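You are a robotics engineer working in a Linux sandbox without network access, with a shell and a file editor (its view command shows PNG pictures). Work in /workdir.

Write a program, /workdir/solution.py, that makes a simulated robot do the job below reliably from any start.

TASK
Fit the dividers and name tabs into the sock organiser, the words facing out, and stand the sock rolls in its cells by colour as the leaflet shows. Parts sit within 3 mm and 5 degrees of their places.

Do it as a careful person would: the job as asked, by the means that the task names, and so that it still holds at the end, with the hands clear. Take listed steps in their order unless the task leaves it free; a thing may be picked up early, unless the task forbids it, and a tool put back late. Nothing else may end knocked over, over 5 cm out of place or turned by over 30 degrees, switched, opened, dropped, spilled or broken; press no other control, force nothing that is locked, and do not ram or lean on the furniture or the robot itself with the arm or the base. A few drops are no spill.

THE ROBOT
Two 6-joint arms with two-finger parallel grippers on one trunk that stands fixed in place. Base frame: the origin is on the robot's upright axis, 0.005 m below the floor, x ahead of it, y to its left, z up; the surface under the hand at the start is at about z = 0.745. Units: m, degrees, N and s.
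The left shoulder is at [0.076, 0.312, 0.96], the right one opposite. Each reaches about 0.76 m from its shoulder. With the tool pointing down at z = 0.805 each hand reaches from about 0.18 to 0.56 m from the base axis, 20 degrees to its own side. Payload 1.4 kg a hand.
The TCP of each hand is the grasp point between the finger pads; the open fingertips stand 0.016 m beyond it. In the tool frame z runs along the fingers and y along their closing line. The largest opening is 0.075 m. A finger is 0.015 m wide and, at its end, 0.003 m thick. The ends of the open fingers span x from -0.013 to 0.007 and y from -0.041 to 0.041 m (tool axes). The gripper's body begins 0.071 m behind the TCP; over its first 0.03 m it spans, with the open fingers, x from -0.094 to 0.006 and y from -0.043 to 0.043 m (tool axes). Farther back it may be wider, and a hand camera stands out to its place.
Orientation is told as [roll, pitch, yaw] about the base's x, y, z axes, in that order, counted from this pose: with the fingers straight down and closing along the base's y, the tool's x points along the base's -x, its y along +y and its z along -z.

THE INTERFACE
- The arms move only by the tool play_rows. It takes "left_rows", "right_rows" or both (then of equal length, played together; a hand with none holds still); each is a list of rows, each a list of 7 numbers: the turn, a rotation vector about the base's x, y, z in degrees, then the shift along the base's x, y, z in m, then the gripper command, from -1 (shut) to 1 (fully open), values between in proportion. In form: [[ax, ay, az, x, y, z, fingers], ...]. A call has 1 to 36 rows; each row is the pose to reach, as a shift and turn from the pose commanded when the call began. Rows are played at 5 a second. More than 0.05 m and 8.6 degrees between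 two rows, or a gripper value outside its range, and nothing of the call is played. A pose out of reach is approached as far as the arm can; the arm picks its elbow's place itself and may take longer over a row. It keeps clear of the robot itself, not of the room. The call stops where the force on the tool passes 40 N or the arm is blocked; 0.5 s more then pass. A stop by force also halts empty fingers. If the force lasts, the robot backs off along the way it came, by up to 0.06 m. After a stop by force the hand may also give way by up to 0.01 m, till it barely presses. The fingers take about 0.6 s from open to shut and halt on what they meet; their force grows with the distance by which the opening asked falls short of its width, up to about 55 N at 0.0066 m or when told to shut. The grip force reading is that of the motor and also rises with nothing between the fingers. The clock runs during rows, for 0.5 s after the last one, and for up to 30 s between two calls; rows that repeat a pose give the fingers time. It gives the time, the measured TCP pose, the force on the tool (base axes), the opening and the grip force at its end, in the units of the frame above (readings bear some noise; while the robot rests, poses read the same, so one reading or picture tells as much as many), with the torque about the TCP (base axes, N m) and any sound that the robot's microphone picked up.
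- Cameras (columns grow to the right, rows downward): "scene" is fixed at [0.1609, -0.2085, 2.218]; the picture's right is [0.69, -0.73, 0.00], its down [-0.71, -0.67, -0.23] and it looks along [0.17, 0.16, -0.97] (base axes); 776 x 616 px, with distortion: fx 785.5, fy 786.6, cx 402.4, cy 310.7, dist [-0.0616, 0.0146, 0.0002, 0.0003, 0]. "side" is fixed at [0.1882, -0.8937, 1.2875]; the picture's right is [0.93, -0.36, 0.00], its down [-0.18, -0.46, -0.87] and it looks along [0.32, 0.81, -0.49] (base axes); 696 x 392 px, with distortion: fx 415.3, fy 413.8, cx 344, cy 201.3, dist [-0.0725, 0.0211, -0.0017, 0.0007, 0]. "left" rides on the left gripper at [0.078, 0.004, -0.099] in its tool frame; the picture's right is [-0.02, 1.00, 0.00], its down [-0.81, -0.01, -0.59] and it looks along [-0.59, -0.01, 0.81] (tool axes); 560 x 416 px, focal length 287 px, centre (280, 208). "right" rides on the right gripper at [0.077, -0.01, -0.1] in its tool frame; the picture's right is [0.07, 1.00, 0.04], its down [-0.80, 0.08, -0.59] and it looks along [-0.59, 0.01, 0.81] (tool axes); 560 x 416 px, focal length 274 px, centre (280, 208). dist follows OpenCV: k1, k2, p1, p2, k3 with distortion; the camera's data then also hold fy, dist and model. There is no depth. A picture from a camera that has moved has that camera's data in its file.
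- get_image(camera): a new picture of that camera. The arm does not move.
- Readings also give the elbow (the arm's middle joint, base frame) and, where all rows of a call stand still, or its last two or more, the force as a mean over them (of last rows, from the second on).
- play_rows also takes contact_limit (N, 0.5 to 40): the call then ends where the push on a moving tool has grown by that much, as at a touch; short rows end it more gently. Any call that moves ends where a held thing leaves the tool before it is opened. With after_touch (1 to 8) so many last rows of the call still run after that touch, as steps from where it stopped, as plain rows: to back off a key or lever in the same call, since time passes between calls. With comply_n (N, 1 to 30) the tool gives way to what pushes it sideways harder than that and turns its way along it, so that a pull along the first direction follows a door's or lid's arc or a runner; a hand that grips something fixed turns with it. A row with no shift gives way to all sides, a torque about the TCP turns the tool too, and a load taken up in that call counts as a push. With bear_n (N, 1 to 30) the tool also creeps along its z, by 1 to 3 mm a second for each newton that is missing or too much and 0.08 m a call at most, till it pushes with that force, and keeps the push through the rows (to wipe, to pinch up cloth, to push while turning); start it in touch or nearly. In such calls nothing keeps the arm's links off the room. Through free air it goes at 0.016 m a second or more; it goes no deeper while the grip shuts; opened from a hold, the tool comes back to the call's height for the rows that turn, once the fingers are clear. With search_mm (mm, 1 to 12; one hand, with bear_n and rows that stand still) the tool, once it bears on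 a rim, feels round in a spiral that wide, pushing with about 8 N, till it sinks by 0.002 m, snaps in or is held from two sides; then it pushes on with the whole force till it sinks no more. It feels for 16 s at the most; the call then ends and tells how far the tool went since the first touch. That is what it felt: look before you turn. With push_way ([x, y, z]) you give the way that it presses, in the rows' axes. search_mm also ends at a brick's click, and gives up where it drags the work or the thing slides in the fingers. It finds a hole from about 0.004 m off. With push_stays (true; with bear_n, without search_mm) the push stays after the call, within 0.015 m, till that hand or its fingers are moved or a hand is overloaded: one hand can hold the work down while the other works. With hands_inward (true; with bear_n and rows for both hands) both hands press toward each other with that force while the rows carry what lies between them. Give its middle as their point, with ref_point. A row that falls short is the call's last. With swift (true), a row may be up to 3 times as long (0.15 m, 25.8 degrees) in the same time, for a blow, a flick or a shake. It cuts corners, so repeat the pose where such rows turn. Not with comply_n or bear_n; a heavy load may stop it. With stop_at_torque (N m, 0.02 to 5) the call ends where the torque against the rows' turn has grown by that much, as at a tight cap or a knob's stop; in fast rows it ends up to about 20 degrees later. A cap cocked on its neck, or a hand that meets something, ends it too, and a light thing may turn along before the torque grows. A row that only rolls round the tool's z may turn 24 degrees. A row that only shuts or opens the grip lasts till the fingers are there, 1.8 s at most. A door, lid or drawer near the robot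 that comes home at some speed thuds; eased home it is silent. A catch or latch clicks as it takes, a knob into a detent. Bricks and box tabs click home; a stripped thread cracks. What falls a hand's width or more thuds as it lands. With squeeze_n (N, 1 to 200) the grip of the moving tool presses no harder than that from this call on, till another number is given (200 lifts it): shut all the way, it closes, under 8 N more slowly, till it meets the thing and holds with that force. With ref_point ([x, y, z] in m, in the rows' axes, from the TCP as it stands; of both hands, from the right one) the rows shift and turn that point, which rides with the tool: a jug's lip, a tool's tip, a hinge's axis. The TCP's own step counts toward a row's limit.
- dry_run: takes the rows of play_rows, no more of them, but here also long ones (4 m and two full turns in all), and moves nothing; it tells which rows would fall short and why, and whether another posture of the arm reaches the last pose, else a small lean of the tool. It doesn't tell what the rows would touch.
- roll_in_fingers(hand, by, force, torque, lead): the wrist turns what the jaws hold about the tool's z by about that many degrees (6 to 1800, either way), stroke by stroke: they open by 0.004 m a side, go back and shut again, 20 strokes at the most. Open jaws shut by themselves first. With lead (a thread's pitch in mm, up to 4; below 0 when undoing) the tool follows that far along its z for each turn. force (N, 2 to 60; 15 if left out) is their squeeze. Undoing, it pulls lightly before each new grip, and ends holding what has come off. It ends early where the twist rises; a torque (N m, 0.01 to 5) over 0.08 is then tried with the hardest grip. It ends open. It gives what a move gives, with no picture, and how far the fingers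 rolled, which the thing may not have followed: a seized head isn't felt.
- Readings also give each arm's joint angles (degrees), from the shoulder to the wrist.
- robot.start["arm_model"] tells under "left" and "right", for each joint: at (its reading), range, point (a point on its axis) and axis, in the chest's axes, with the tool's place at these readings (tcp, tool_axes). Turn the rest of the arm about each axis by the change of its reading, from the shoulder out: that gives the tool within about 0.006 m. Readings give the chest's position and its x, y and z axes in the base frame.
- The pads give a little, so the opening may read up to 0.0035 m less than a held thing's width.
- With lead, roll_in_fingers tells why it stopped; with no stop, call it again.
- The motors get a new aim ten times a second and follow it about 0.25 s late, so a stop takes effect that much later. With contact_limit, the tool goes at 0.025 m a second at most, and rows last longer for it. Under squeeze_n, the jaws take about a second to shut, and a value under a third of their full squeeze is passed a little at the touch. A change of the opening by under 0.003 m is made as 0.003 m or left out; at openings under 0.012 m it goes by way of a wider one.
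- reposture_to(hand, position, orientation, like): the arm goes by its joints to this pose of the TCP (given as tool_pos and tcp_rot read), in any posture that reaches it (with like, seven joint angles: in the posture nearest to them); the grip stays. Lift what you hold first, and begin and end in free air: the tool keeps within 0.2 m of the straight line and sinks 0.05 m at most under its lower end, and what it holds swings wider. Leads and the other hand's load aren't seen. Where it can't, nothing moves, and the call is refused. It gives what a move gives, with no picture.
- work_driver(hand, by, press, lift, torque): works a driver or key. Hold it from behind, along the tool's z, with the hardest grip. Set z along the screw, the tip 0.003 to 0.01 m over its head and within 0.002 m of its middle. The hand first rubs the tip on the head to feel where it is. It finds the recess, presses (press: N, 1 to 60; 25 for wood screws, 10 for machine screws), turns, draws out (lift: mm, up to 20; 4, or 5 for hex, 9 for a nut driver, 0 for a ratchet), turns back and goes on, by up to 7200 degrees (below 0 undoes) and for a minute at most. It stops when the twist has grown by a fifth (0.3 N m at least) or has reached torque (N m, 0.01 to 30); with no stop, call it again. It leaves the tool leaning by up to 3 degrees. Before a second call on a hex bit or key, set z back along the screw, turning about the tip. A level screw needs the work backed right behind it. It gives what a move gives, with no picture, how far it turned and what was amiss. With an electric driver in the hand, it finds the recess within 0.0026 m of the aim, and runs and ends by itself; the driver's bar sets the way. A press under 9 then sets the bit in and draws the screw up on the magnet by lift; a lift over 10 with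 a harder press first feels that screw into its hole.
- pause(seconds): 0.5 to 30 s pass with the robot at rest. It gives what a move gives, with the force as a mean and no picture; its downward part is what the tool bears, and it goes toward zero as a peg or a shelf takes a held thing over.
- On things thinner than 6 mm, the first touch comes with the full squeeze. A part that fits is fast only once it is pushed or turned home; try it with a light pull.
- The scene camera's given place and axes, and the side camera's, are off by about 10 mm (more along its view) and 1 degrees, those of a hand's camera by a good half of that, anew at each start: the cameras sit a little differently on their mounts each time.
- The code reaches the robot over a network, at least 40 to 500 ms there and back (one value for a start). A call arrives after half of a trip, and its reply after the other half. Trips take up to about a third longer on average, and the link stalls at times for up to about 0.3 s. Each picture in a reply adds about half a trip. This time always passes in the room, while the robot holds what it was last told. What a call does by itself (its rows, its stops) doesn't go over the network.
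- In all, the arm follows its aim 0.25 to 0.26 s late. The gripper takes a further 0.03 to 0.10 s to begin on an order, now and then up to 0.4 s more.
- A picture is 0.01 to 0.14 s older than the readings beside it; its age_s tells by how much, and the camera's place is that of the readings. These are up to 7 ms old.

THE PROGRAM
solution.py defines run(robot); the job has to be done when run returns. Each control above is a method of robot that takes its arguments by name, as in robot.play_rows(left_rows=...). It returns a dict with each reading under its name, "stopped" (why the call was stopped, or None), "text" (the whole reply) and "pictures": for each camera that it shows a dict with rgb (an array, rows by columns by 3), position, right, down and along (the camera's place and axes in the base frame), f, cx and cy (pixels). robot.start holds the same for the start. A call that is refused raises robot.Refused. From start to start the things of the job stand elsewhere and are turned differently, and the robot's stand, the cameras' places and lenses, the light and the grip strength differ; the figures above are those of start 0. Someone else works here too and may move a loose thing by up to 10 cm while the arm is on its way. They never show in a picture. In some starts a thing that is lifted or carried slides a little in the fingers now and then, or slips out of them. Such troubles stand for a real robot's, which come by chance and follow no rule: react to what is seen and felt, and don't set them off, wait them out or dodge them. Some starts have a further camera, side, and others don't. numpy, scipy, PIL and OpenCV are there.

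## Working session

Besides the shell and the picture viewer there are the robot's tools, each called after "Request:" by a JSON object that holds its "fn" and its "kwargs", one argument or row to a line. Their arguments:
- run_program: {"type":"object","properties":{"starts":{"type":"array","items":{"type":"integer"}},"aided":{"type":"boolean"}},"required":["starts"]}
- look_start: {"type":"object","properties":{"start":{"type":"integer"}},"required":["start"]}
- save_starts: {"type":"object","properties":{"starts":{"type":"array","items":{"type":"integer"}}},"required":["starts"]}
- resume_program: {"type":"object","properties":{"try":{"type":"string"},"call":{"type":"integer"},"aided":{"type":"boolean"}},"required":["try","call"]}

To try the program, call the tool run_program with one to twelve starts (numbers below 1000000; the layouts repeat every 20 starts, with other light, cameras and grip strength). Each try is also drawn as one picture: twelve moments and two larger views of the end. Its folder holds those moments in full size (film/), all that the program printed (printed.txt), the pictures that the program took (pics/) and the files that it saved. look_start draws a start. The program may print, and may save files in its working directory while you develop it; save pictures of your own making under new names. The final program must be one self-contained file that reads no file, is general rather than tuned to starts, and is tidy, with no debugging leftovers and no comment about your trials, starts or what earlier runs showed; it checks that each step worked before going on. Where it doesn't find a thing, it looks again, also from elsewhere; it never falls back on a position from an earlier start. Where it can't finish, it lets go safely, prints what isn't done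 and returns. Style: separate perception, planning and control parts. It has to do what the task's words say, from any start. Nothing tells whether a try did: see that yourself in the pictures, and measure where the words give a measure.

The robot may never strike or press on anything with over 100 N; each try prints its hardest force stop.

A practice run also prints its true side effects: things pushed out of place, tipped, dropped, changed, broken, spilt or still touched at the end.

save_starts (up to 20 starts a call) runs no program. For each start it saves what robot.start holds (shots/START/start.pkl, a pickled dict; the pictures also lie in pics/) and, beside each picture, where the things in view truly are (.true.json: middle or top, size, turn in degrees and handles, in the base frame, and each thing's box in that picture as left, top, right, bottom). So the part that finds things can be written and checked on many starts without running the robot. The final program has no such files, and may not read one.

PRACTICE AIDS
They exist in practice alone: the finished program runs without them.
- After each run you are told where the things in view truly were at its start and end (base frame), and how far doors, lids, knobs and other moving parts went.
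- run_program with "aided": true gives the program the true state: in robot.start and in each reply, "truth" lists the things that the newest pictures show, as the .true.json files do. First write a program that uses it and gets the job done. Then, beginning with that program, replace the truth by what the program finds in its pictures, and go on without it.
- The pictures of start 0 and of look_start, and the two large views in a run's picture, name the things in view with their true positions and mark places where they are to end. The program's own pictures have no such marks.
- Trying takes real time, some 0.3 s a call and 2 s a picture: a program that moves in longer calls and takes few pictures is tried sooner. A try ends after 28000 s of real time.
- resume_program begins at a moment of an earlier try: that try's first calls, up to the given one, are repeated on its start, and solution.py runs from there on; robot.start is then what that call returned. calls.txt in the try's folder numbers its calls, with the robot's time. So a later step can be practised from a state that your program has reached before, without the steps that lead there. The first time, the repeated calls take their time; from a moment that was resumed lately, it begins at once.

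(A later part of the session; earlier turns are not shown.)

Request:
{"fn": "run_program", "kwargs": {
  "starts": [2,10,13,15,17,18],
  "aided": true
}}

```text
start 2: the program ran to its end; ended at 1121 s after 617 calls; force stops 0; side effects: none; picture: runs/013_start2/film.png
truly, at the start (base frame, m): sock organiser middle [0.437, 0.066, 0.767], turned -94.0 degrees; short divider middle [0.426, -0.078, 0.763], turned -177.0 degrees; short divider middle [0.423, -0.141, 0.763], turned 176.0 degrees; short divider middle [0.41, -0.182, 0.763], turned 177.0 degrees; long divider middle [0.417, -0.224, 0.763], turned 176.0 degrees; long divider middle [0.412, -0.247, 0.763], turned 177.0 degrees; yellow name tab middle [0.37, -0.334, 0.751], turned 64.0 degrees; orange name tab middle [0.462, -0.378, 0.749], turned 42.0 degrees; green name tab middle [0.274, -0.315, 0.749], turned 122.0 degrees; yellow sock roll middle [0.381, 0.252, 0.772], turned 85.0 degrees; yellow sock roll middle [0.485, 0.221, 0.772], turned -140.0 degrees; blue sock roll middle [0.345, 0.328, 0.772], turned -91.0 degrees; blue sock roll middle [0.321, 0.23, 0.772], turned -135.0 degrees; white sock roll middle [0.499, 0.297, 0.772], turned 145.0 degrees; white sock roll middle [0.66, 0.368, 0.766], turned 11.0 degrees; red sock roll middle [0.433, 0.405, 0.772], turned 4.0 degrees
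truly, at the end (base frame, m): sock organiser middle [0.457, 0.158, 0.767], turned -97.0 degrees; short divider middle [0.523, 0.15, 0.771], turned 83.0 degrees; short divider middle [0.456, 0.158, 0.771], turned -97.0 degrees; short divider middle [0.39, 0.166, 0.771], turned -97.0 degrees; long divider middle [0.46, 0.191, 0.771], turned 173.0 degrees; long divider middle [0.452, 0.125, 0.771], turned 173.0 degrees; yellow name tab middle [0.306, -0.248, 0.749], turned -4.0 degrees; orange name tab middle [0.323, 0.174, 0.785], turned -97.0 degrees; green name tab middle [0.309, -0.185, 0.749], turned 41.0 degrees; yellow sock roll middle [0.434, 0.228, 0.78], turned -172.0 degrees; yellow sock roll middle [0.363, 0.242, 0.78], turned -156.0 degrees; blue sock roll middle [0.566, 0.212, 0.78], turned 41.0 degrees; blue sock roll middle [0.497, 0.224, 0.78], turned -133.0 degrees; white sock roll middle [0.411, 0.097, 0.804], turned 138.0 degrees; white sock roll middle [0.344, 0.104, 0.803], turned -23.0 degrees; red sock roll middle [0.544, 0.082, 0.802], turned -47.0 degrees

start 10: the program ran to its end; ended at 897 s after 571 calls; force stops 0; side effects: none; picture: runs/013_start10/film.png
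truly, at the start (base frame, m): sock organiser middle [0.406, 0.105, 0.777], turned -84.0 degrees; short divider middle [0.426, -0.044, 0.773], turned -174.0 degrees; short divider middle [0.428, -0.101, 0.773], turned -174.0 degrees; short divider middle [0.433, -0.143, 0.773], turned -174.0 degrees; long divider middle [0.437, -0.185, 0.773], turned -174.0 degrees; long divider middle [0.442, -0.226, 0.773], turned -174.0 degrees; yellow name tab middle [0.405, -0.342, 0.759], turned 84.0 degrees; orange name tab middle [0.528, -0.373, 0.759], turned 157.0 degrees; green name tab middle [0.316, -0.304, 0.758], turned 102.0 degrees; yellow sock roll middle [0.341, 0.292, 0.782], turned -39.0 degrees; yellow sock roll middle [0.312, 0.456, 0.782], turned 102.0 degrees; blue sock roll middle [0.427, 0.375, 0.782], turned -123.0 degrees; blue sock roll middle [0.273, 0.387, 0.782], turned 107.0 degrees; white sock roll middle [0.356, 0.361, 0.782], turned 78.0 degrees; white sock roll middle [0.556, 0.587, 0.776], turned 66.0 degrees; red sock roll middle [0.427, 0.443, 0.782], turned 117.0 degrees
truly, at the end (base frame, m): sock organiser middle [0.405, 0.132, 0.777], turned -81.0 degrees; short divider middle [0.472, 0.142, 0.781], turned 99.0 degrees; short divider middle [0.406, 0.132, 0.781], turned -81.0 degrees; short divider middle [0.339, 0.121, 0.781], turned -81.0 degrees; long divider middle [0.4, 0.165, 0.781], turned -171.0 degrees; long divider middle [0.41, 0.099, 0.781], turned -171.0 degrees; yellow name tab middle [0.346, -0.382, 0.752], turned 66.0 degrees; orange name tab middle [0.528, -0.373, 0.759], turned 157.0 degrees; green name tab middle [0.282, 0.039, 0.795], turned -81.0 degrees; yellow sock roll middle [0.369, 0.124, 0.811], turned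 -148.0 degrees; yellow sock roll middle [0.294, 0.185, 0.812], turned 17.0 degrees; blue sock roll middle [0.494, 0.219, 0.79], turned -3.0 degrees; blue sock roll middle [0.428, 0.201, 0.79], turned 42.0 degrees; white sock roll middle [0.382, 0.059, 0.811], turned -38.0 degrees; white sock roll middle [0.301, 0.117, 0.815], turned -174.0 degrees; red sock roll middle [0.511, 0.081, 0.812], turned -152.0 degrees

start 13: the program ran to its end; ended at 934 s after 582 calls; force stops 0; side effects: none; picture: runs/013_start13/film.png
truly, at the start (base frame, m): sock organiser middle [0.451, 0.021, 0.78], turned -90.0 degrees; short divider middle [0.442, -0.158, 0.776], turned -180.0 degrees; short divider middle [0.437, -0.204, 0.776], turned -178.0 degrees; short divider middle [0.452, -0.228, 0.776], turned -180.0 degrees; long divider middle [0.453, -0.27, 0.776], turned -180.0 degrees; long divider middle [0.453, -0.312, 0.776], turned 1.0 degrees; yellow name tab middle [0.475, -0.387, 0.766], turned 70.0 degrees; orange name tab middle [0.519, -0.34, 0.763], turned -152.0 degrees; green name tab middle [0.32, -0.383, 0.763], turned -155.0 degrees; yellow sock roll middle [0.582, 0.208, 0.785], turned 125.0 degrees; yellow sock roll middle [0.472, 0.357, 0.785], turned -23.0 degrees; blue sock roll middle [0.344, 0.352, 0.785], turned -14.0 degrees; blue sock roll middle [0.331, 0.259, 0.785], turned -147.0 degrees; white sock roll middle [0.323, 0.174, 0.785], turned -84.0 degrees; white sock roll middle [0.641, 0.4, 0.782], turned 104.0 degrees; red sock roll middle [0.406, 0.267, 0.785], turned 55.0 degrees
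truly, at the end (base frame, m): sock organiser middle [0.453, 0.02, 0.78], turned -88.0 degrees; short divider middle [0.52, 0.022, 0.784], turned -89.0 degrees; short divider middle [0.453, 0.021, 0.784], turned -89.0 degrees; short divider middle [0.386, 0.019, 0.784], turned -88.0 degrees; long divider middle [0.452, 0.054, 0.784], turned -178.0 degrees; long divider middle [0.453, -0.013, 0.784], turned 2.0 degrees; yellow name tab middle [0.315, 0.084, 0.798], turned -89.0 degrees; orange name tab middle [0.518, -0.34, 0.763], turned -152.0 degrees; green name tab middle [0.321, -0.383, 0.763], turned -155.0 degrees; yellow sock roll middle [0.416, 0.086, 0.793], turned 86.0 degrees; yellow sock roll middle [0.35, 0.085, 0.793], turned -1.0 degrees; blue sock roll middle [0.553, 0.088, 0.793], turned 77.0 degrees; blue sock roll middle [0.484, 0.085, 0.793], turned -17.0 degrees; white sock roll middle [0.418, 0.02, 0.793], turned -33.0 degrees; white sock roll middle [0.357, 0.022, 0.793], turned -165.0 degrees; red sock roll middle [0.553, 0.023, 0.793], turned 67.0 degrees

start 15: the program ran to its end; ended at 519 s after 341 calls; force stops 0; side effects: none; picture: runs/013_start15/film.png
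truly, at the start (base frame, m): sock organiser middle [0.431, 0.019, 0.766], turned -92.0 degrees; short divider middle [0.424, -0.146, 0.762], turned 178.0 degrees; short divider middle [0.418, -0.207, 0.762], turned 178.0 degrees; short divider middle [0.42, -0.23, 0.762], turned 178.0 degrees; long divider middle [0.419, -0.272, 0.762], turned 178.0 degrees; long divider middle [0.417, -0.314, 0.762], turned 178.0 degrees; yellow name tab middle [0.425, -0.344, 0.753], turned 157.0 degrees; orange name tab middle [0.5, -0.374, 0.758], turned -92.0 degrees; green name tab middle [0.301, -0.413, 0.741], turned 178.0 degrees; yellow sock roll middle [0.314, 0.261, 0.771], turned 42.0 degrees; yellow sock roll middle [0.315, 0.386, 0.771], turned -157.0 degrees; blue sock roll middle [0.385, 0.174, 0.771], turned 49.0 degrees; blue sock roll middle [0.576, 0.351, 0.771], turned 88.0 degrees; white sock roll middle [0.555, 0.204, 0.771], turned 86.0 degrees; white sock roll middle [0.321, 0.188, 0.771], turned -131.0 degrees; red sock roll middle [0.421, 0.375, 0.771], turned -89.0 degrees
truly, at the end (base frame, m): sock organiser middle [0.43, 0.019, 0.766], turned -92.0 degrees; short divider middle [0.497, 0.016, 0.77], turned -92.0 degrees; short divider middle [0.431, 0.019, 0.77], turned -92.0 degrees; short divider middle [0.363, 0.022, 0.77], turned -92.0 degrees; long divider middle [0.432, 0.052, 0.77], turned 177.0 degrees; long divider middle [0.429, -0.015, 0.77], turned 178.0 degrees; yellow name tab middle [0.298, 0.091, 0.784], turned -92.0 degrees; orange name tab middle [0.295, 0.025, 0.784], turned -93.0 degrees; green name tab middle [0.292, -0.042, 0.784], turned -92.0 degrees; yellow sock roll middle [0.314, 0.261, 0.771], turned 42.0 degrees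; yellow sock roll middle [0.315, 0.386, 0.771], turned -157.0 degrees; blue sock roll middle [0.531, 0.081, 0.779], turned 48.0 degrees; blue sock roll middle [0.467, 0.083, 0.779], turned -155.0 degrees; white sock roll middle [0.555, 0.204, 0.771], turned 86.0 degrees; white sock roll middle [0.321, 0.188, 0.771], turned -131.0 degrees; red sock roll middle [0.421, 0.375, 0.771], turned -89.0 degrees

start 17: the program ran to its end; ended at 975 s after 517 calls; force stops 0; side effects: none; picture: runs/013_start17/film.png
truly, at the start (base frame, m): sock organiser middle [0.427, 0.074, 0.773], turned -92.0 degrees; short divider middle [0.415, -0.107, 0.769], turned 178.0 degrees; short divider middle [0.421, -0.133, 0.769], turned 178.0 degrees; short divider middle [0.419, -0.175, 0.769], turned 178.0 degrees; long divider middle [0.418, -0.217, 0.769], turned 178.0 degrees; long divider middle [0.417, -0.259, 0.769], turned 178.0 degrees; yellow name tab middle [0.415, -0.316, 0.765], turned -92.0 degrees; orange name tab middle [0.493, -0.347, 0.765], turned -3.0 degrees; green name tab middle [0.367, -0.291, 0.754], turned -48.0 degrees; yellow sock roll middle [0.467, 0.326, 0.778], turned -38.0 degrees; yellow sock roll middle [0.38, 0.417, 0.778], turned 154.0 degrees; blue sock roll middle [0.448, 0.262, 0.778], turned 148.0 degrees; blue sock roll middle [0.379, 0.34, 0.778], turned 38.0 degrees; white sock roll middle [0.382, 0.233, 0.778], turned 83.0 degrees; white sock roll middle [0.316, 0.321, 0.778], turned -45.0 degrees; red sock roll middle [0.559, 0.425, 0.778], turned -170.0 degrees
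truly, at the end (base frame, m): sock organiser middle [0.433, 0.032, 0.773], turned -98.0 degrees; short divider middle [0.415, -0.106, 0.769], turned 178.0 degrees; short divider middle [0.507, -0.098, 0.816], turned 85.0 degrees; short divider middle [0.432, 0.033, 0.777], turned -98.0 degrees; long divider middle [0.408, 0.028, 0.801], turned -96.0 degrees; long divider middle [0.449, -0.122, 0.767], turned 178.0 degrees; yellow name tab middle [0.415, -0.316, 0.765], turned -92.0 degrees; orange name tab middle [0.493, -0.348, 0.764], turned -4.0 degrees; green name tab middle [0.367, -0.292, 0.754], turned -48.0 degrees; yellow sock roll middle [0.342, 0.187, 0.772], turned -114.0 degrees; yellow sock roll middle [0.357, 0.099, 0.78], turned -150.0 degrees; blue sock roll middle [0.526, 0.161, 0.772], turned -5.0 degrees; blue sock roll middle [0.468, 0.173, 0.772], turned -8.0 degrees; white sock roll middle [0.475, 0.102, 0.81], turned -144.0 degrees; white sock roll middle [0.361, 0.005, 0.78], turned -21.0 degrees; red sock roll middle [0.529, 0.073, 0.786], turned 139.0 degrees

start 18: the program ran to its end; ended at 875 s after 619 calls; force stops 0; side effects: none; picture: runs/013_start18/film.png
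truly, at the start (base frame, m): sock organiser middle [0.499, 0.021, 0.772], turned -88.0 degrees; short divider middle [0.505, -0.144, 0.768], turned 3.0 degrees; short divider middle [0.507, -0.186, 0.768], turned -178.0 degrees; short divider middle [0.508, -0.228, 0.768], turned -178.0 degrees; long divider middle [0.509, -0.27, 0.768], turned -178.0 degrees; long divider middle [0.511, -0.312, 0.768], turned -178.0 degrees; yellow name tab middle [0.541, -0.4, 0.759], turned -157.0 degrees; orange name tab middle [0.584, -0.385, 0.762], turned -56.0 degrees; green name tab middle [0.384, -0.37, 0.754], turned -23.0 degrees; yellow sock roll middle [0.528, 0.218, 0.777], turned 109.0 degrees; yellow sock roll middle [0.366, 0.391, 0.777], turned -98.0 degrees; blue sock roll middle [0.358, 0.255, 0.777], turned 172.0 degrees; blue sock roll middle [0.511, 0.289, 0.777], turned 69.0 degrees; white sock roll middle [0.386, 0.193, 0.777], turned -143.0 degrees; white sock roll middle [0.469, 0.171, 0.777], turned 94.0 degrees; red sock roll middle [0.454, 0.367, 0.777], turned 110.0 degrees
truly, at the end (base frame, m): sock organiser middle [0.5, 0.02, 0.772], turned -88.0 degrees; short divider middle [0.567, 0.023, 0.776], turned 92.0 degrees; short divider middle [0.5, 0.02, 0.776], turned -88.0 degrees; short divider middle [0.433, 0.018, 0.776], turned -88.0 degrees; long divider middle [0.498, 0.054, 0.776], turned -178.0 degrees; long divider middle [0.501, -0.014, 0.776], turned -178.0 degrees; yellow name tab middle [0.4, -0.293, 0.754], turned -178.0 degrees; orange name tab middle [0.364, 0.015, 0.79], turned -87.0 degrees; green name tab middle [0.367, -0.053, 0.79], turned -87.0 degrees; yellow sock roll middle [0.461, 0.086, 0.785], turned 60.0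 degrees; yellow sock roll middle [0.395, 0.083, 0.785], turned 2.0 degrees; blue sock roll middle [0.599, 0.089, 0.785], turned -179.0 degrees; blue sock roll middle [0.533, 0.088, 0.785], turned -171.0 degrees; white sock roll middle [0.465, 0.021, 0.785], turned -153.0 degrees; white sock roll middle [0.398, 0.016, 0.785], turned -27.0 degrees; red sock roll middle [0.598, 0.025, 0.785], turned 30.0 degrees
```

```bash
cd /workdir && ls && wc -l src/*.py
```

```text
ba.py
build.py
dev.py
ex1.py
ex2.py
ex3.py
ex4.py
ex5.py
ex6.py
ex7.py
ex7b.py
ex_base.py
kin0.py
lg.sh
lib0.py
lib1.py
mk7.py
par.sh
pics
runs
shots
show.py
sol.py
solution.py
src
start0
t1.py
t10.py
t11.py
t12.py
t13.py
t14.py
t15.py
t16.py
t17.py
t18.py
t19.py
t2.py
t20.py
t21.py
t22.py
t23.py
t24.py
t24b.py
t25.py
t26.py
t27.py
t28.py
t29.py
t3.py
t30.py
t31.py
t4.py
t5.py
t6.py
t7.py
t8.py
t9.py
v
  111 src/a_geom.py
   64 src/b_kin.py
  136 src/c_shape.py
   86 src/d_models.py
  269 src/e_fit.py
   46 src/f_find.py
   97 src/g_calib.py
  169 src/h_space.py
  171 src/i_plan.py
   29 src/j_goal.py
  135 src/k_arm.py
  138 src/l_crew.py
  120 src/m_move.py
 1571 total
```

```bash
cd /workdir && cat src/a_geom.py src/b_kin.py src/c_shape.py src/d_models.py
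```

```text
import functools
import itertools
from dataclasses import dataclass, field

import cv2
import numpy as np
from scipy import ndimage
from scipy.optimize import linear_sum_assignment
from scipy.spatial import ConvexHull, cKDTree
from scipy.spatial.transform import Rotation

# =============================================================================
# Geometry: poses are 4 x 4 matrices, lengths are metres, angles are radians
# =============================================================================

MM = 0.001
DEG = np.pi / 180
X, Y, Z = np.eye(3)
TOOL_DOWN = np.diag([-1.0, 1.0, -1.0])


def rot(vector):
    """Rotation matrix (or matrices) of a rotation vector."""
    return Rotation.from_rotvec(np.array(vector, float).reshape(-1, 3)).as_matrix().reshape(np.shape(vector) + (3,))


def rotvec(matrix):
    return Rotation.from_matrix(np.array(matrix).reshape(-1, 3, 3)).as_rotvec().reshape(np.shape(matrix)[:-1])


def unit(v):
    return v / np.maximum(np.linalg.norm(v, axis=-1, keepdims=True), 1e-12)


def pose(position=(0, 0, 0), rotation=None):
    rotation = np.eye(3) if rotation is None else np.asarray(rotation)
    position = np.asarray(position, float)
    out = np.zeros(np.broadcast_shapes(position.shape[:-1], rotation.shape[:-2]) + (4, 4))
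    out[..., :3, :3], out[..., :3, 3], out[..., 3, 3] = rotation, position, 1
    return out


def inv(t):
    back = np.swapaxes(t[..., :3, :3], -1, -2)
    return pose(-(back @ t[..., :3, 3:])[..., 0], back)


def apply(t, points):
    return np.asarray(points) @ t[:3, :3].T + t[:3, 3]


def carried(poses, points):
    """The points as each of many poses places them."""
    return points @ np.swapaxes(poses[..., :3, :3], -1, -2) + poses[..., None, :3, 3]


def shifted(t, by):
    return pose(t[..., :3, 3] + by, t[..., :3, :3])


def nudged(t, step):
    """The pose after a small shift and turn, both in its own axes."""
    return t @ pose(step[..., :3], rot(step[..., 3:]))


def between(a, b):
    """The step that nudges pose a to pose b."""
    d = inv(a) @ b
    return np.concatenate([d[..., :3, 3], rotvec(d[..., :3, :3])], axis=-1)


def gap(a, b):
    """Distance and angle between two poses."""
    d = between(a, b)
    return np.linalg.norm(d[..., :3], axis=-1), np.linalg.norm(d[..., 3:], axis=-1)


def blend(a, b, fractions):
    """Poses on the straight way from a to b."""
    return nudged(a, np.asarray(fractions, float)[..., None] * between(a, b))


def heading(t):
    return np.arctan2(t[..., 1, 0], t[..., 0, 0])


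def level(x, y, z, yaw):
    return pose((x, y, z), rot(Z * yaw))


def directions(count):
    """Unit vectors spread evenly over the sphere."""
    z, around = 1 - (2 * np.arange(count) + 1) / count, np.arange(count) * np.pi * (3 - np.sqrt(5))
    return np.c_[np.sqrt(1 - z * z) * np.cos(around), np.sqrt(1 - z * z) * np.sin(around), z]


def turn_onto(a, b):
    """The least rotation that brings direction a to direction b."""
    axis = np.cross(a, b) + 1e-9 * X
    return rot(unit(axis) * np.arctan2(np.linalg.norm(axis, axis=-1), np.sum(a * b, axis=-1))[..., None])


def spun(turns, step, span=360):
    """The rotations, each turned about the vertical in steps of so many degrees."""
    return (rot(np.arange(0, span, step)[:, None, None] * DEG * Z) @ turns).reshape(-1, 3, 3)


def lattice(xs, ys, zs):
    return np.stack(np.meshgrid(xs, ys, zs, indexing="ij"), axis=-1).reshape(-1, 3)


class Kinematics:
    """One arm's chain. Its joints are counted: swing, shoulder, elbow, wrist pitch, wrist lean, roll."""

    READ = [0, 1, 3, 4, 5, 6]
    SQUARE = np.radians([0, 0, 90, 90, 90, 0])
    AXES = np.array([Z, Y, Y, Y, X, Z])

    def __init__(self, start, side):
        model = start["arm_model"][side]
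        chest = pose(start["chest position"], np.array(start["chest axes"]).T)
        points, axes = np.array(model["point"])[self.READ], unit(np.array(model["axis"])[self.READ])
        moved, joints, signs = chest, [], []
        for point, axis, nominal, turn in zip(points, axes, self.AXES, self.SQUARE - np.radians(model["at"])[self.READ]):
            joints.append(apply(moved, point))
            signs.append(np.sign(moved[:3, :3] @ axis @ nominal))
            moved = moved @ pose(point, rot(axis * turn)) @ pose(-point)
        self.signs = np.array(signs)
        self.limits = np.sort((np.radians(model["range"])[self.READ] - self.SQUARE[:, None]) * self.signs[:, None])
        joints = np.array(joints + [apply(moved, model["tcp"])])
        joints[:, 1] = joints[0, 1]
        joints[4, 0], joints[5, 2] = joints[5, 0], joints[4, 2]
        self.foot = joints[0]
        self.links = np.diff(joints, axis=0)

    def from_reading(self, degrees):
        return (np.radians(degrees)[self.READ] - self.SQUARE) * self.signs

    def frames(self, q):
        """The frame after each joint, then the tool's; q may be a stack of joint vectors."""
        q = np.asarray(q)
        out, t = [], pose(self.foot)
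        for j in range(6):
            t = t @ pose(rotation=rot(q[..., j, None] * self.AXES[j]))
            out.append(t)
            t = t @ pose(self.links[j])
        return out + [t @ pose(rotation=TOOL_DOWN)]

    def forward(self, q):
        return self.frames(q)[-1]

    def inverse(self, tool):
        """Elbow-up joints for tool poses, and whether the arm is long enough."""
        turn = tool[..., :3, :3] @ TOOL_DOWN
        wrist = tool[..., :3, 3] - turn @ self.links[5] - self.foot
        swing = np.arctan2(wrist[..., 1], wrist[..., 0])
        m = rot(-swing[..., None] * Z) @ turn
        pitch = np.arctan2(m[..., 0, 2], m[..., 2, 2])
        lean = -np.arcsin(np.clip(m[..., 1, 2], -1, 1))
        roll = np.arctan2(m[..., 1, 0], m[..., 1, 1])
        first, upper, fore, drop = (link[2] + 1j * link[0] for link in self.links[:4])
        span = wrist[..., 2] + 1j * np.hypot(wrist[..., 0], wrist[..., 1]) - first - drop * np.exp(1j * pitch)
        cosine = (abs(span) ** 2 - abs(upper) ** 2 - abs(fore) ** 2) / (2 * abs(upper) * abs(fore))
        bend = np.arccos(np.clip(cosine, -1, 1))
        elbow = bend - np.angle(fore / upper)
        shoulder = np.angle(span / (upper + fore * np.exp(1j * elbow)))
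        q = np.stack([swing, shoulder, elbow, pitch - shoulder - elbow, lean, roll], axis=-1)
        return q, cosine < 1

    def room(self, q):
        """The angle left to the nearest joint limit, or (counted at a third) to full stretch."""
        to_limit = np.minimum(q - self.limits[:, 0], self.limits[:, 1] - q).min(axis=-1)
        return np.minimum(to_limit, (q[..., 2] + np.arctan2(self.links[2, 0], self.links[2, 2])) / 3)


def block(xs, ys, zs):
    """Corners of a box, from its bounds in millimetres."""
    return np.array(list(itertools.product(xs, ys, zs)), float) * MM


def prism(outline, axis, bounds):
    """Corners of a flat outline drawn out along an axis, from millimetres."""
    return np.array([np.insert(np.array(p, float), axis, b) for p in outline for b in bounds]) * MM


class Shape:
    """A rigid body made of convex pieces, with points sampled along its sharp edges unless it is only a rough likeness."""

    SPACING = 1.0 * MM
    OUTLOOKS = directions(500)

    def __init__(self, pieces, rough=False):
        self.pieces = pieces
        hulls = [ConvexHull(p) for p in pieces]
        self.planes = [np.unique(h.equations.round(6), axis=0) for h in hulls]
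        self.bounds = np.array([(p.min(axis=0), p.max(axis=0)) for p in pieces])
        self.corners = np.concatenate(pieces)
        self.radius = np.linalg.norm(self.corners, axis=1).max()
        self.faces = np.concatenate([h.points[h.simplices] for h in hulls])
        self.points = self.tangents = np.zeros((0, 3))
        if not rough:
            self._sample_edges([line for h in hulls for line in self._creases(h)])

    @staticmethod
    def _creases(hull):
        for i, neighbours in enumerate(hull.neighbors):
            for j in neighbours:
                if j > i and hull.equations[i, :3] @ hull.equations[j, :3] < 0.95:
                    yield hull.points[np.intersect1d(hull.simplices[i], hull.simplices[j])]

    def _sample_edges(self, lines):
        points, tangents = [], []
        for a, b in lines:
            n = round(np.linalg.norm(b - a) / self.SPACING)
            if n >= 2:
                points.append(a + (np.arange(n)[:, None] + 0.5) / n * (b - a))
                tangents.append(np.tile(unit(b - a), (n, 1)))
        points, tangents = np.concatenate(points), np.concatenate(tangents)
        u = unit(np.cross(tangents, (0.37, 0.59, 0.72)))
        v = np.cross(tangents, u)
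        around = np.array([self.distance(points + 0.15 * MM * (np.cos(a) * u + np.sin(a) * v), MM) < 0
                           for a in np.arange(16) * np.pi / 8 + 0.1]).sum(axis=0)
        sharp = (around != 8) & (around != 16)
        self.points, self.tangents = points[sharp], tangents[sharp]

    def edges(self, eye):
        """The points and tangents of the edges that an eye could see."""
        return self.points, self.tangents

    @functools.cache
    def skin(self, spacing):
        """Points that cover the surface."""
        points = []
        for a, b, c in self.faces:
            n = int(max(np.linalg.norm([b - a, c - b, a - c], axis=1)) / spacing * 2) + 2
            i, j = np.triu_indices(n)
            points.append(a + (i[:, None] * (c - b) + j[:, None] * (b - a)) / (n - 1))
        points = np.concatenate([self.corners, self.points] + points)
        tree, free = cKDTree(points), np.ones(len(points), bool)
        for k in range(len(points)):
            if free[k]:
                free[tree.query_ball_point(points[k], 0.8 * spacing)] = False
                free[k] = True
        return points[free]

    @functools.cache
    def aspect(self, index, count=48):
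        """A few edge points, their tangents and as many surface points, as seen from one of the usual directions."""
        toward = self.OUTLOOKS[index]
        skin = self.skin(0.003)
        skin = skin[~self.hides(toward, skin)]
        skin = skin[np.random.default_rng(0).permutation(len(skin))[np.arange(count) % len(skin)]] * 0.85
        points, tangents = self.edges(toward)
        seen = np.flatnonzero(~self.hides(toward, points))
        run = np.cumsum(np.linalg.norm(np.cross(tangents[seen], toward), axis=1))
        pick = seen[np.searchsorted(run, (np.arange(count) + 0.5) / count * run[-1])]
        return np.array([points[pick], tangents[pick], skin])

    def distance(self, points, limit):
        """How far points lie outside the body (negative inside), told up to a limit."""
        out = np.full(len(points), limit)
        near = np.flatnonzero(np.all((points > self.bounds[:, 0].min(axis=0) - limit)
                                     & (points < self.bounds[:, 1].max(axis=0) + limit), axis=1))
        close = points[near]
        for planes, (low, high) in zip(self.planes, self.bounds) if len(near) else ():
            hit = near[np.all((close > low - limit) & (close < high + limit), axis=1)]
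            if len(hit):
                out[hit] = np.minimum(out[hit], (points[hit] @ planes[:, :3].T + planes[:, 3]).max(axis=1))
        return out

    def hides(self, eye, points):
        """Which points the body hides from an eye."""
        rays = points - eye
        reach = 1 - 0.6 * MM / np.linalg.norm(rays, axis=1)
        hidden = np.zeros(len(points), bool)
        for planes in self.planes:
            rate = planes[:, :3] @ rays.T
            rate[rate == 0] = 1e-12
            at = -(planes[:, :3] @ eye + planes[:, 3] + 0.02 * MM)[:, None] / rate
            enter = np.where(rate < 0, at, 0).max(axis=0)
            hidden |= enter < np.minimum(np.where(rate > 0, at, 1).min(axis=0), reach)
        return hidden


class Drum(Shape):
    """A cylinder about z with chamfered ends, from millimetres."""

    def __init__(self, radius, height, end_radius, side_height):
        angles = np.arange(32) * np.pi / 16
        rings = [(r, s * h / 2) for r, h in ((radius, side_height), (end_radius, height)) for s in (-1, 1)]
        super().__init__([np.array([(r * np.cos(a), r * np.sin(a), z) for r, z in rings for a in angles]) * MM])
        self.side = lattice([radius], [0], np.arange(-side_height / 2, side_height / 2)) * MM

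    def edges(self, eye):
        aside = np.arccos(min(self.side[0, 0] / max(np.hypot(eye[0], eye[1]), MM), 1))
        lines = [self.side @ rot(Z * (np.arctan2(eye[1], eye[0]) + s * aside)).T for s in (-1, 1)]
        return np.concatenate([self.points] + lines), np.concatenate([self.tangents, np.tile(Z, (2 * len(self.side), 1))])


@dataclass(eq=False)
class Thing:
    kind: str
    shape: Shape
    pose: np.ndarray
    colour: str = ""
    views: list = field(default_factory=list)

    def __str__(self):
        return f"{self.colour} {self.kind}".strip()


TABLE = -6 * MM
PITCH = 67.0
ROW_GAPS = (-PITCH, 0.0, PITCH)
COLUMN_GAPS = (-PITCH / 2, PITCH / 2)
RACKS = (-165, -207, -249, -291, -333)
POSTS = ((-85, -390), (0, -390), (85, -390))


def tray_shape():
    pieces = [block((-158.4, 158.4), (-423.5, 423.5), (-5, 0))]
    for s in (-1, 1):
        pieces += [block((s * 158.4, s * 165), (-430, 430), (-5, 4.6)), block((-158.4, 158.4), (s * 423.5, s * 430), (-5, 4.6))]
        pieces += [block((x - 9.8, x + 9.8), (y + s * 3.7, y + s * 11.7), (0, 15.8)) for y in RACKS for x in (-40, 40)]
    return Shape(pieces + [block((x - 3.9, x + 3.9), (y - 19.7, y + 19.7), (0, 25.7)) for x, y in POSTS])


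def organiser_shape():
    pieces = [block((-131.5, 131.5), (-98, 98), (0, 8))]
    for s in (-1, 1):
        pieces += [block((s * 131.5, s * 139.5), (-106, 106), (0, 52)), block((-131.5, 131.5), (s * 98, s * 106), (0, 52))]
        for k in (-1, 1):
            rib = [(k * 3, 8), (k * 7, 8), (k * 7, 51), (k * 5.7, 51), (k * 3, 45)]
            pieces += [prism([(x + a, z) for a, z in rib], 1, (s * 93.2, s * 98)) for x in ROW_GAPS]
            pieces += [prism([(y + a, z) for a, z in rib], 0, (s * 126.7, s * 131.5)) for y in COLUMN_GAPS]
    return Shape(pieces)


def divider_shape(length, notches, opening):
    """A board along x whose notches open upward (1) or downward (-1)."""
    def panel(a, b, way):
        outline = [(a, 0), (b, 0), (b, 19.5), (b - 2.5, 22), (a + 2.5, 22), (a, 19.5)]
        return prism([(x, z * way) for x, z in outline], 1, (-2.5, 2.5))

    ends = [-length / 2] + [x + s * 3 for x in notches for s in (-1, 1)] + [length / 2]
    return Shape([panel(ends[0], ends[-1], -opening)] + [panel(a, b, opening) for a, b in zip(ends[::2], ends[1::2])])


def tab_shape():
    """A clip along x whose longer leg, with the word, is on the side of -y."""
    def leg(side, end):
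        outline = [(4.5, 8.3), (7.3, 8.3), (7.3, end), (6.8, end), (4.5, end + 3)]
        return prism([(side * y, z) for y, z in outline], 0, (-18, 18))

    return Shape([block((-18, 18), (-7.3, 7.3), (8.3, 14)), leg(-1, -14), leg(1, -6)])


TRAY = tray_shape()
ORGANISER = organiser_shape()
SHORT_DIVIDER = divider_shape(193, COLUMN_GAPS, 1)
LONG_DIVIDER = divider_shape(260, ROW_GAPS, -1)
TAB = tab_shape()
ROLL = Drum(24.7, 62, 20, 53)


def finger_shape(side):
    """A finger in the tool's axes with its pad at y = 0."""
    sections = [(16, -4, 6.5, 2.8), (1, -18.5, 7.5, 4.3), (-9, -26.5, 7.5, 6), (-24, -39, 8, 11), (-41, -52.5, 8, 18),
                (-71, -80, 10, 26)]
    rings = np.array([[(x, side * y, z) for x in (back, front) for y in (0, thick)] for z, back, front, thick in sections])
    return Shape([np.concatenate(pair) * MM for pair in zip(rings, rings[1:])], rough=True)


WIDEST = 0.075
FINGERS = {side: finger_shape(side) for side in (-1, 1)}
PALM = Shape([block((-94, 10), (-46, 46), (-101, -71)), Drum(31, 104, 28, 98).corners[::4] + (-0.044, 0, -0.153)], rough=True)
LENS = Shape([block((-13, 13), (-13, 13), (-24, 2))], rough=True)
SHELF = Shape([block((-100, 163), (-425, 425), (825, 893))], rough=True)


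def hand_parts(tool, opening):
    return [Thing("finger", FINGERS[s], tool @ pose(Y * s * opening / 2)) for s in (-1, 1)] + [Thing("palm", PALM, tool)]


def arm_parts(frames, camera):
    """Rough bodies of an arm's links and of its camera, from the frames of its joints."""
    def limb(a, b, radius):
        ball = unit(np.array([p for p in itertools.product((-1, 0, 1), repeat=3) if any(p)])) * radius
        return np.concatenate([a + ball, b + ball])

    at = [f[:3, 3] for f in frames]
    limbs = [limb(at[0] - 0.05 * Z, at[1], 0.05), limb(at[1], at[2], 0.05), limb(at[2], apply(frames[2], (0.06, 0, 0.06)), 0.05),
             limb(apply(frames[2], (0.06, 0, 0.06)), at[3], 0.042), limb(at[3], apply(frames[3], (0.07, 0, -0.074)), 0.048),
             limb(apply(frames[6], (-0.03, 0, -0.13)), camera[:3, 3], 0.007)]
    return [Thing("arm", Shape(limbs, rough=True), pose()), Thing("camera", LENS, camera)]
```

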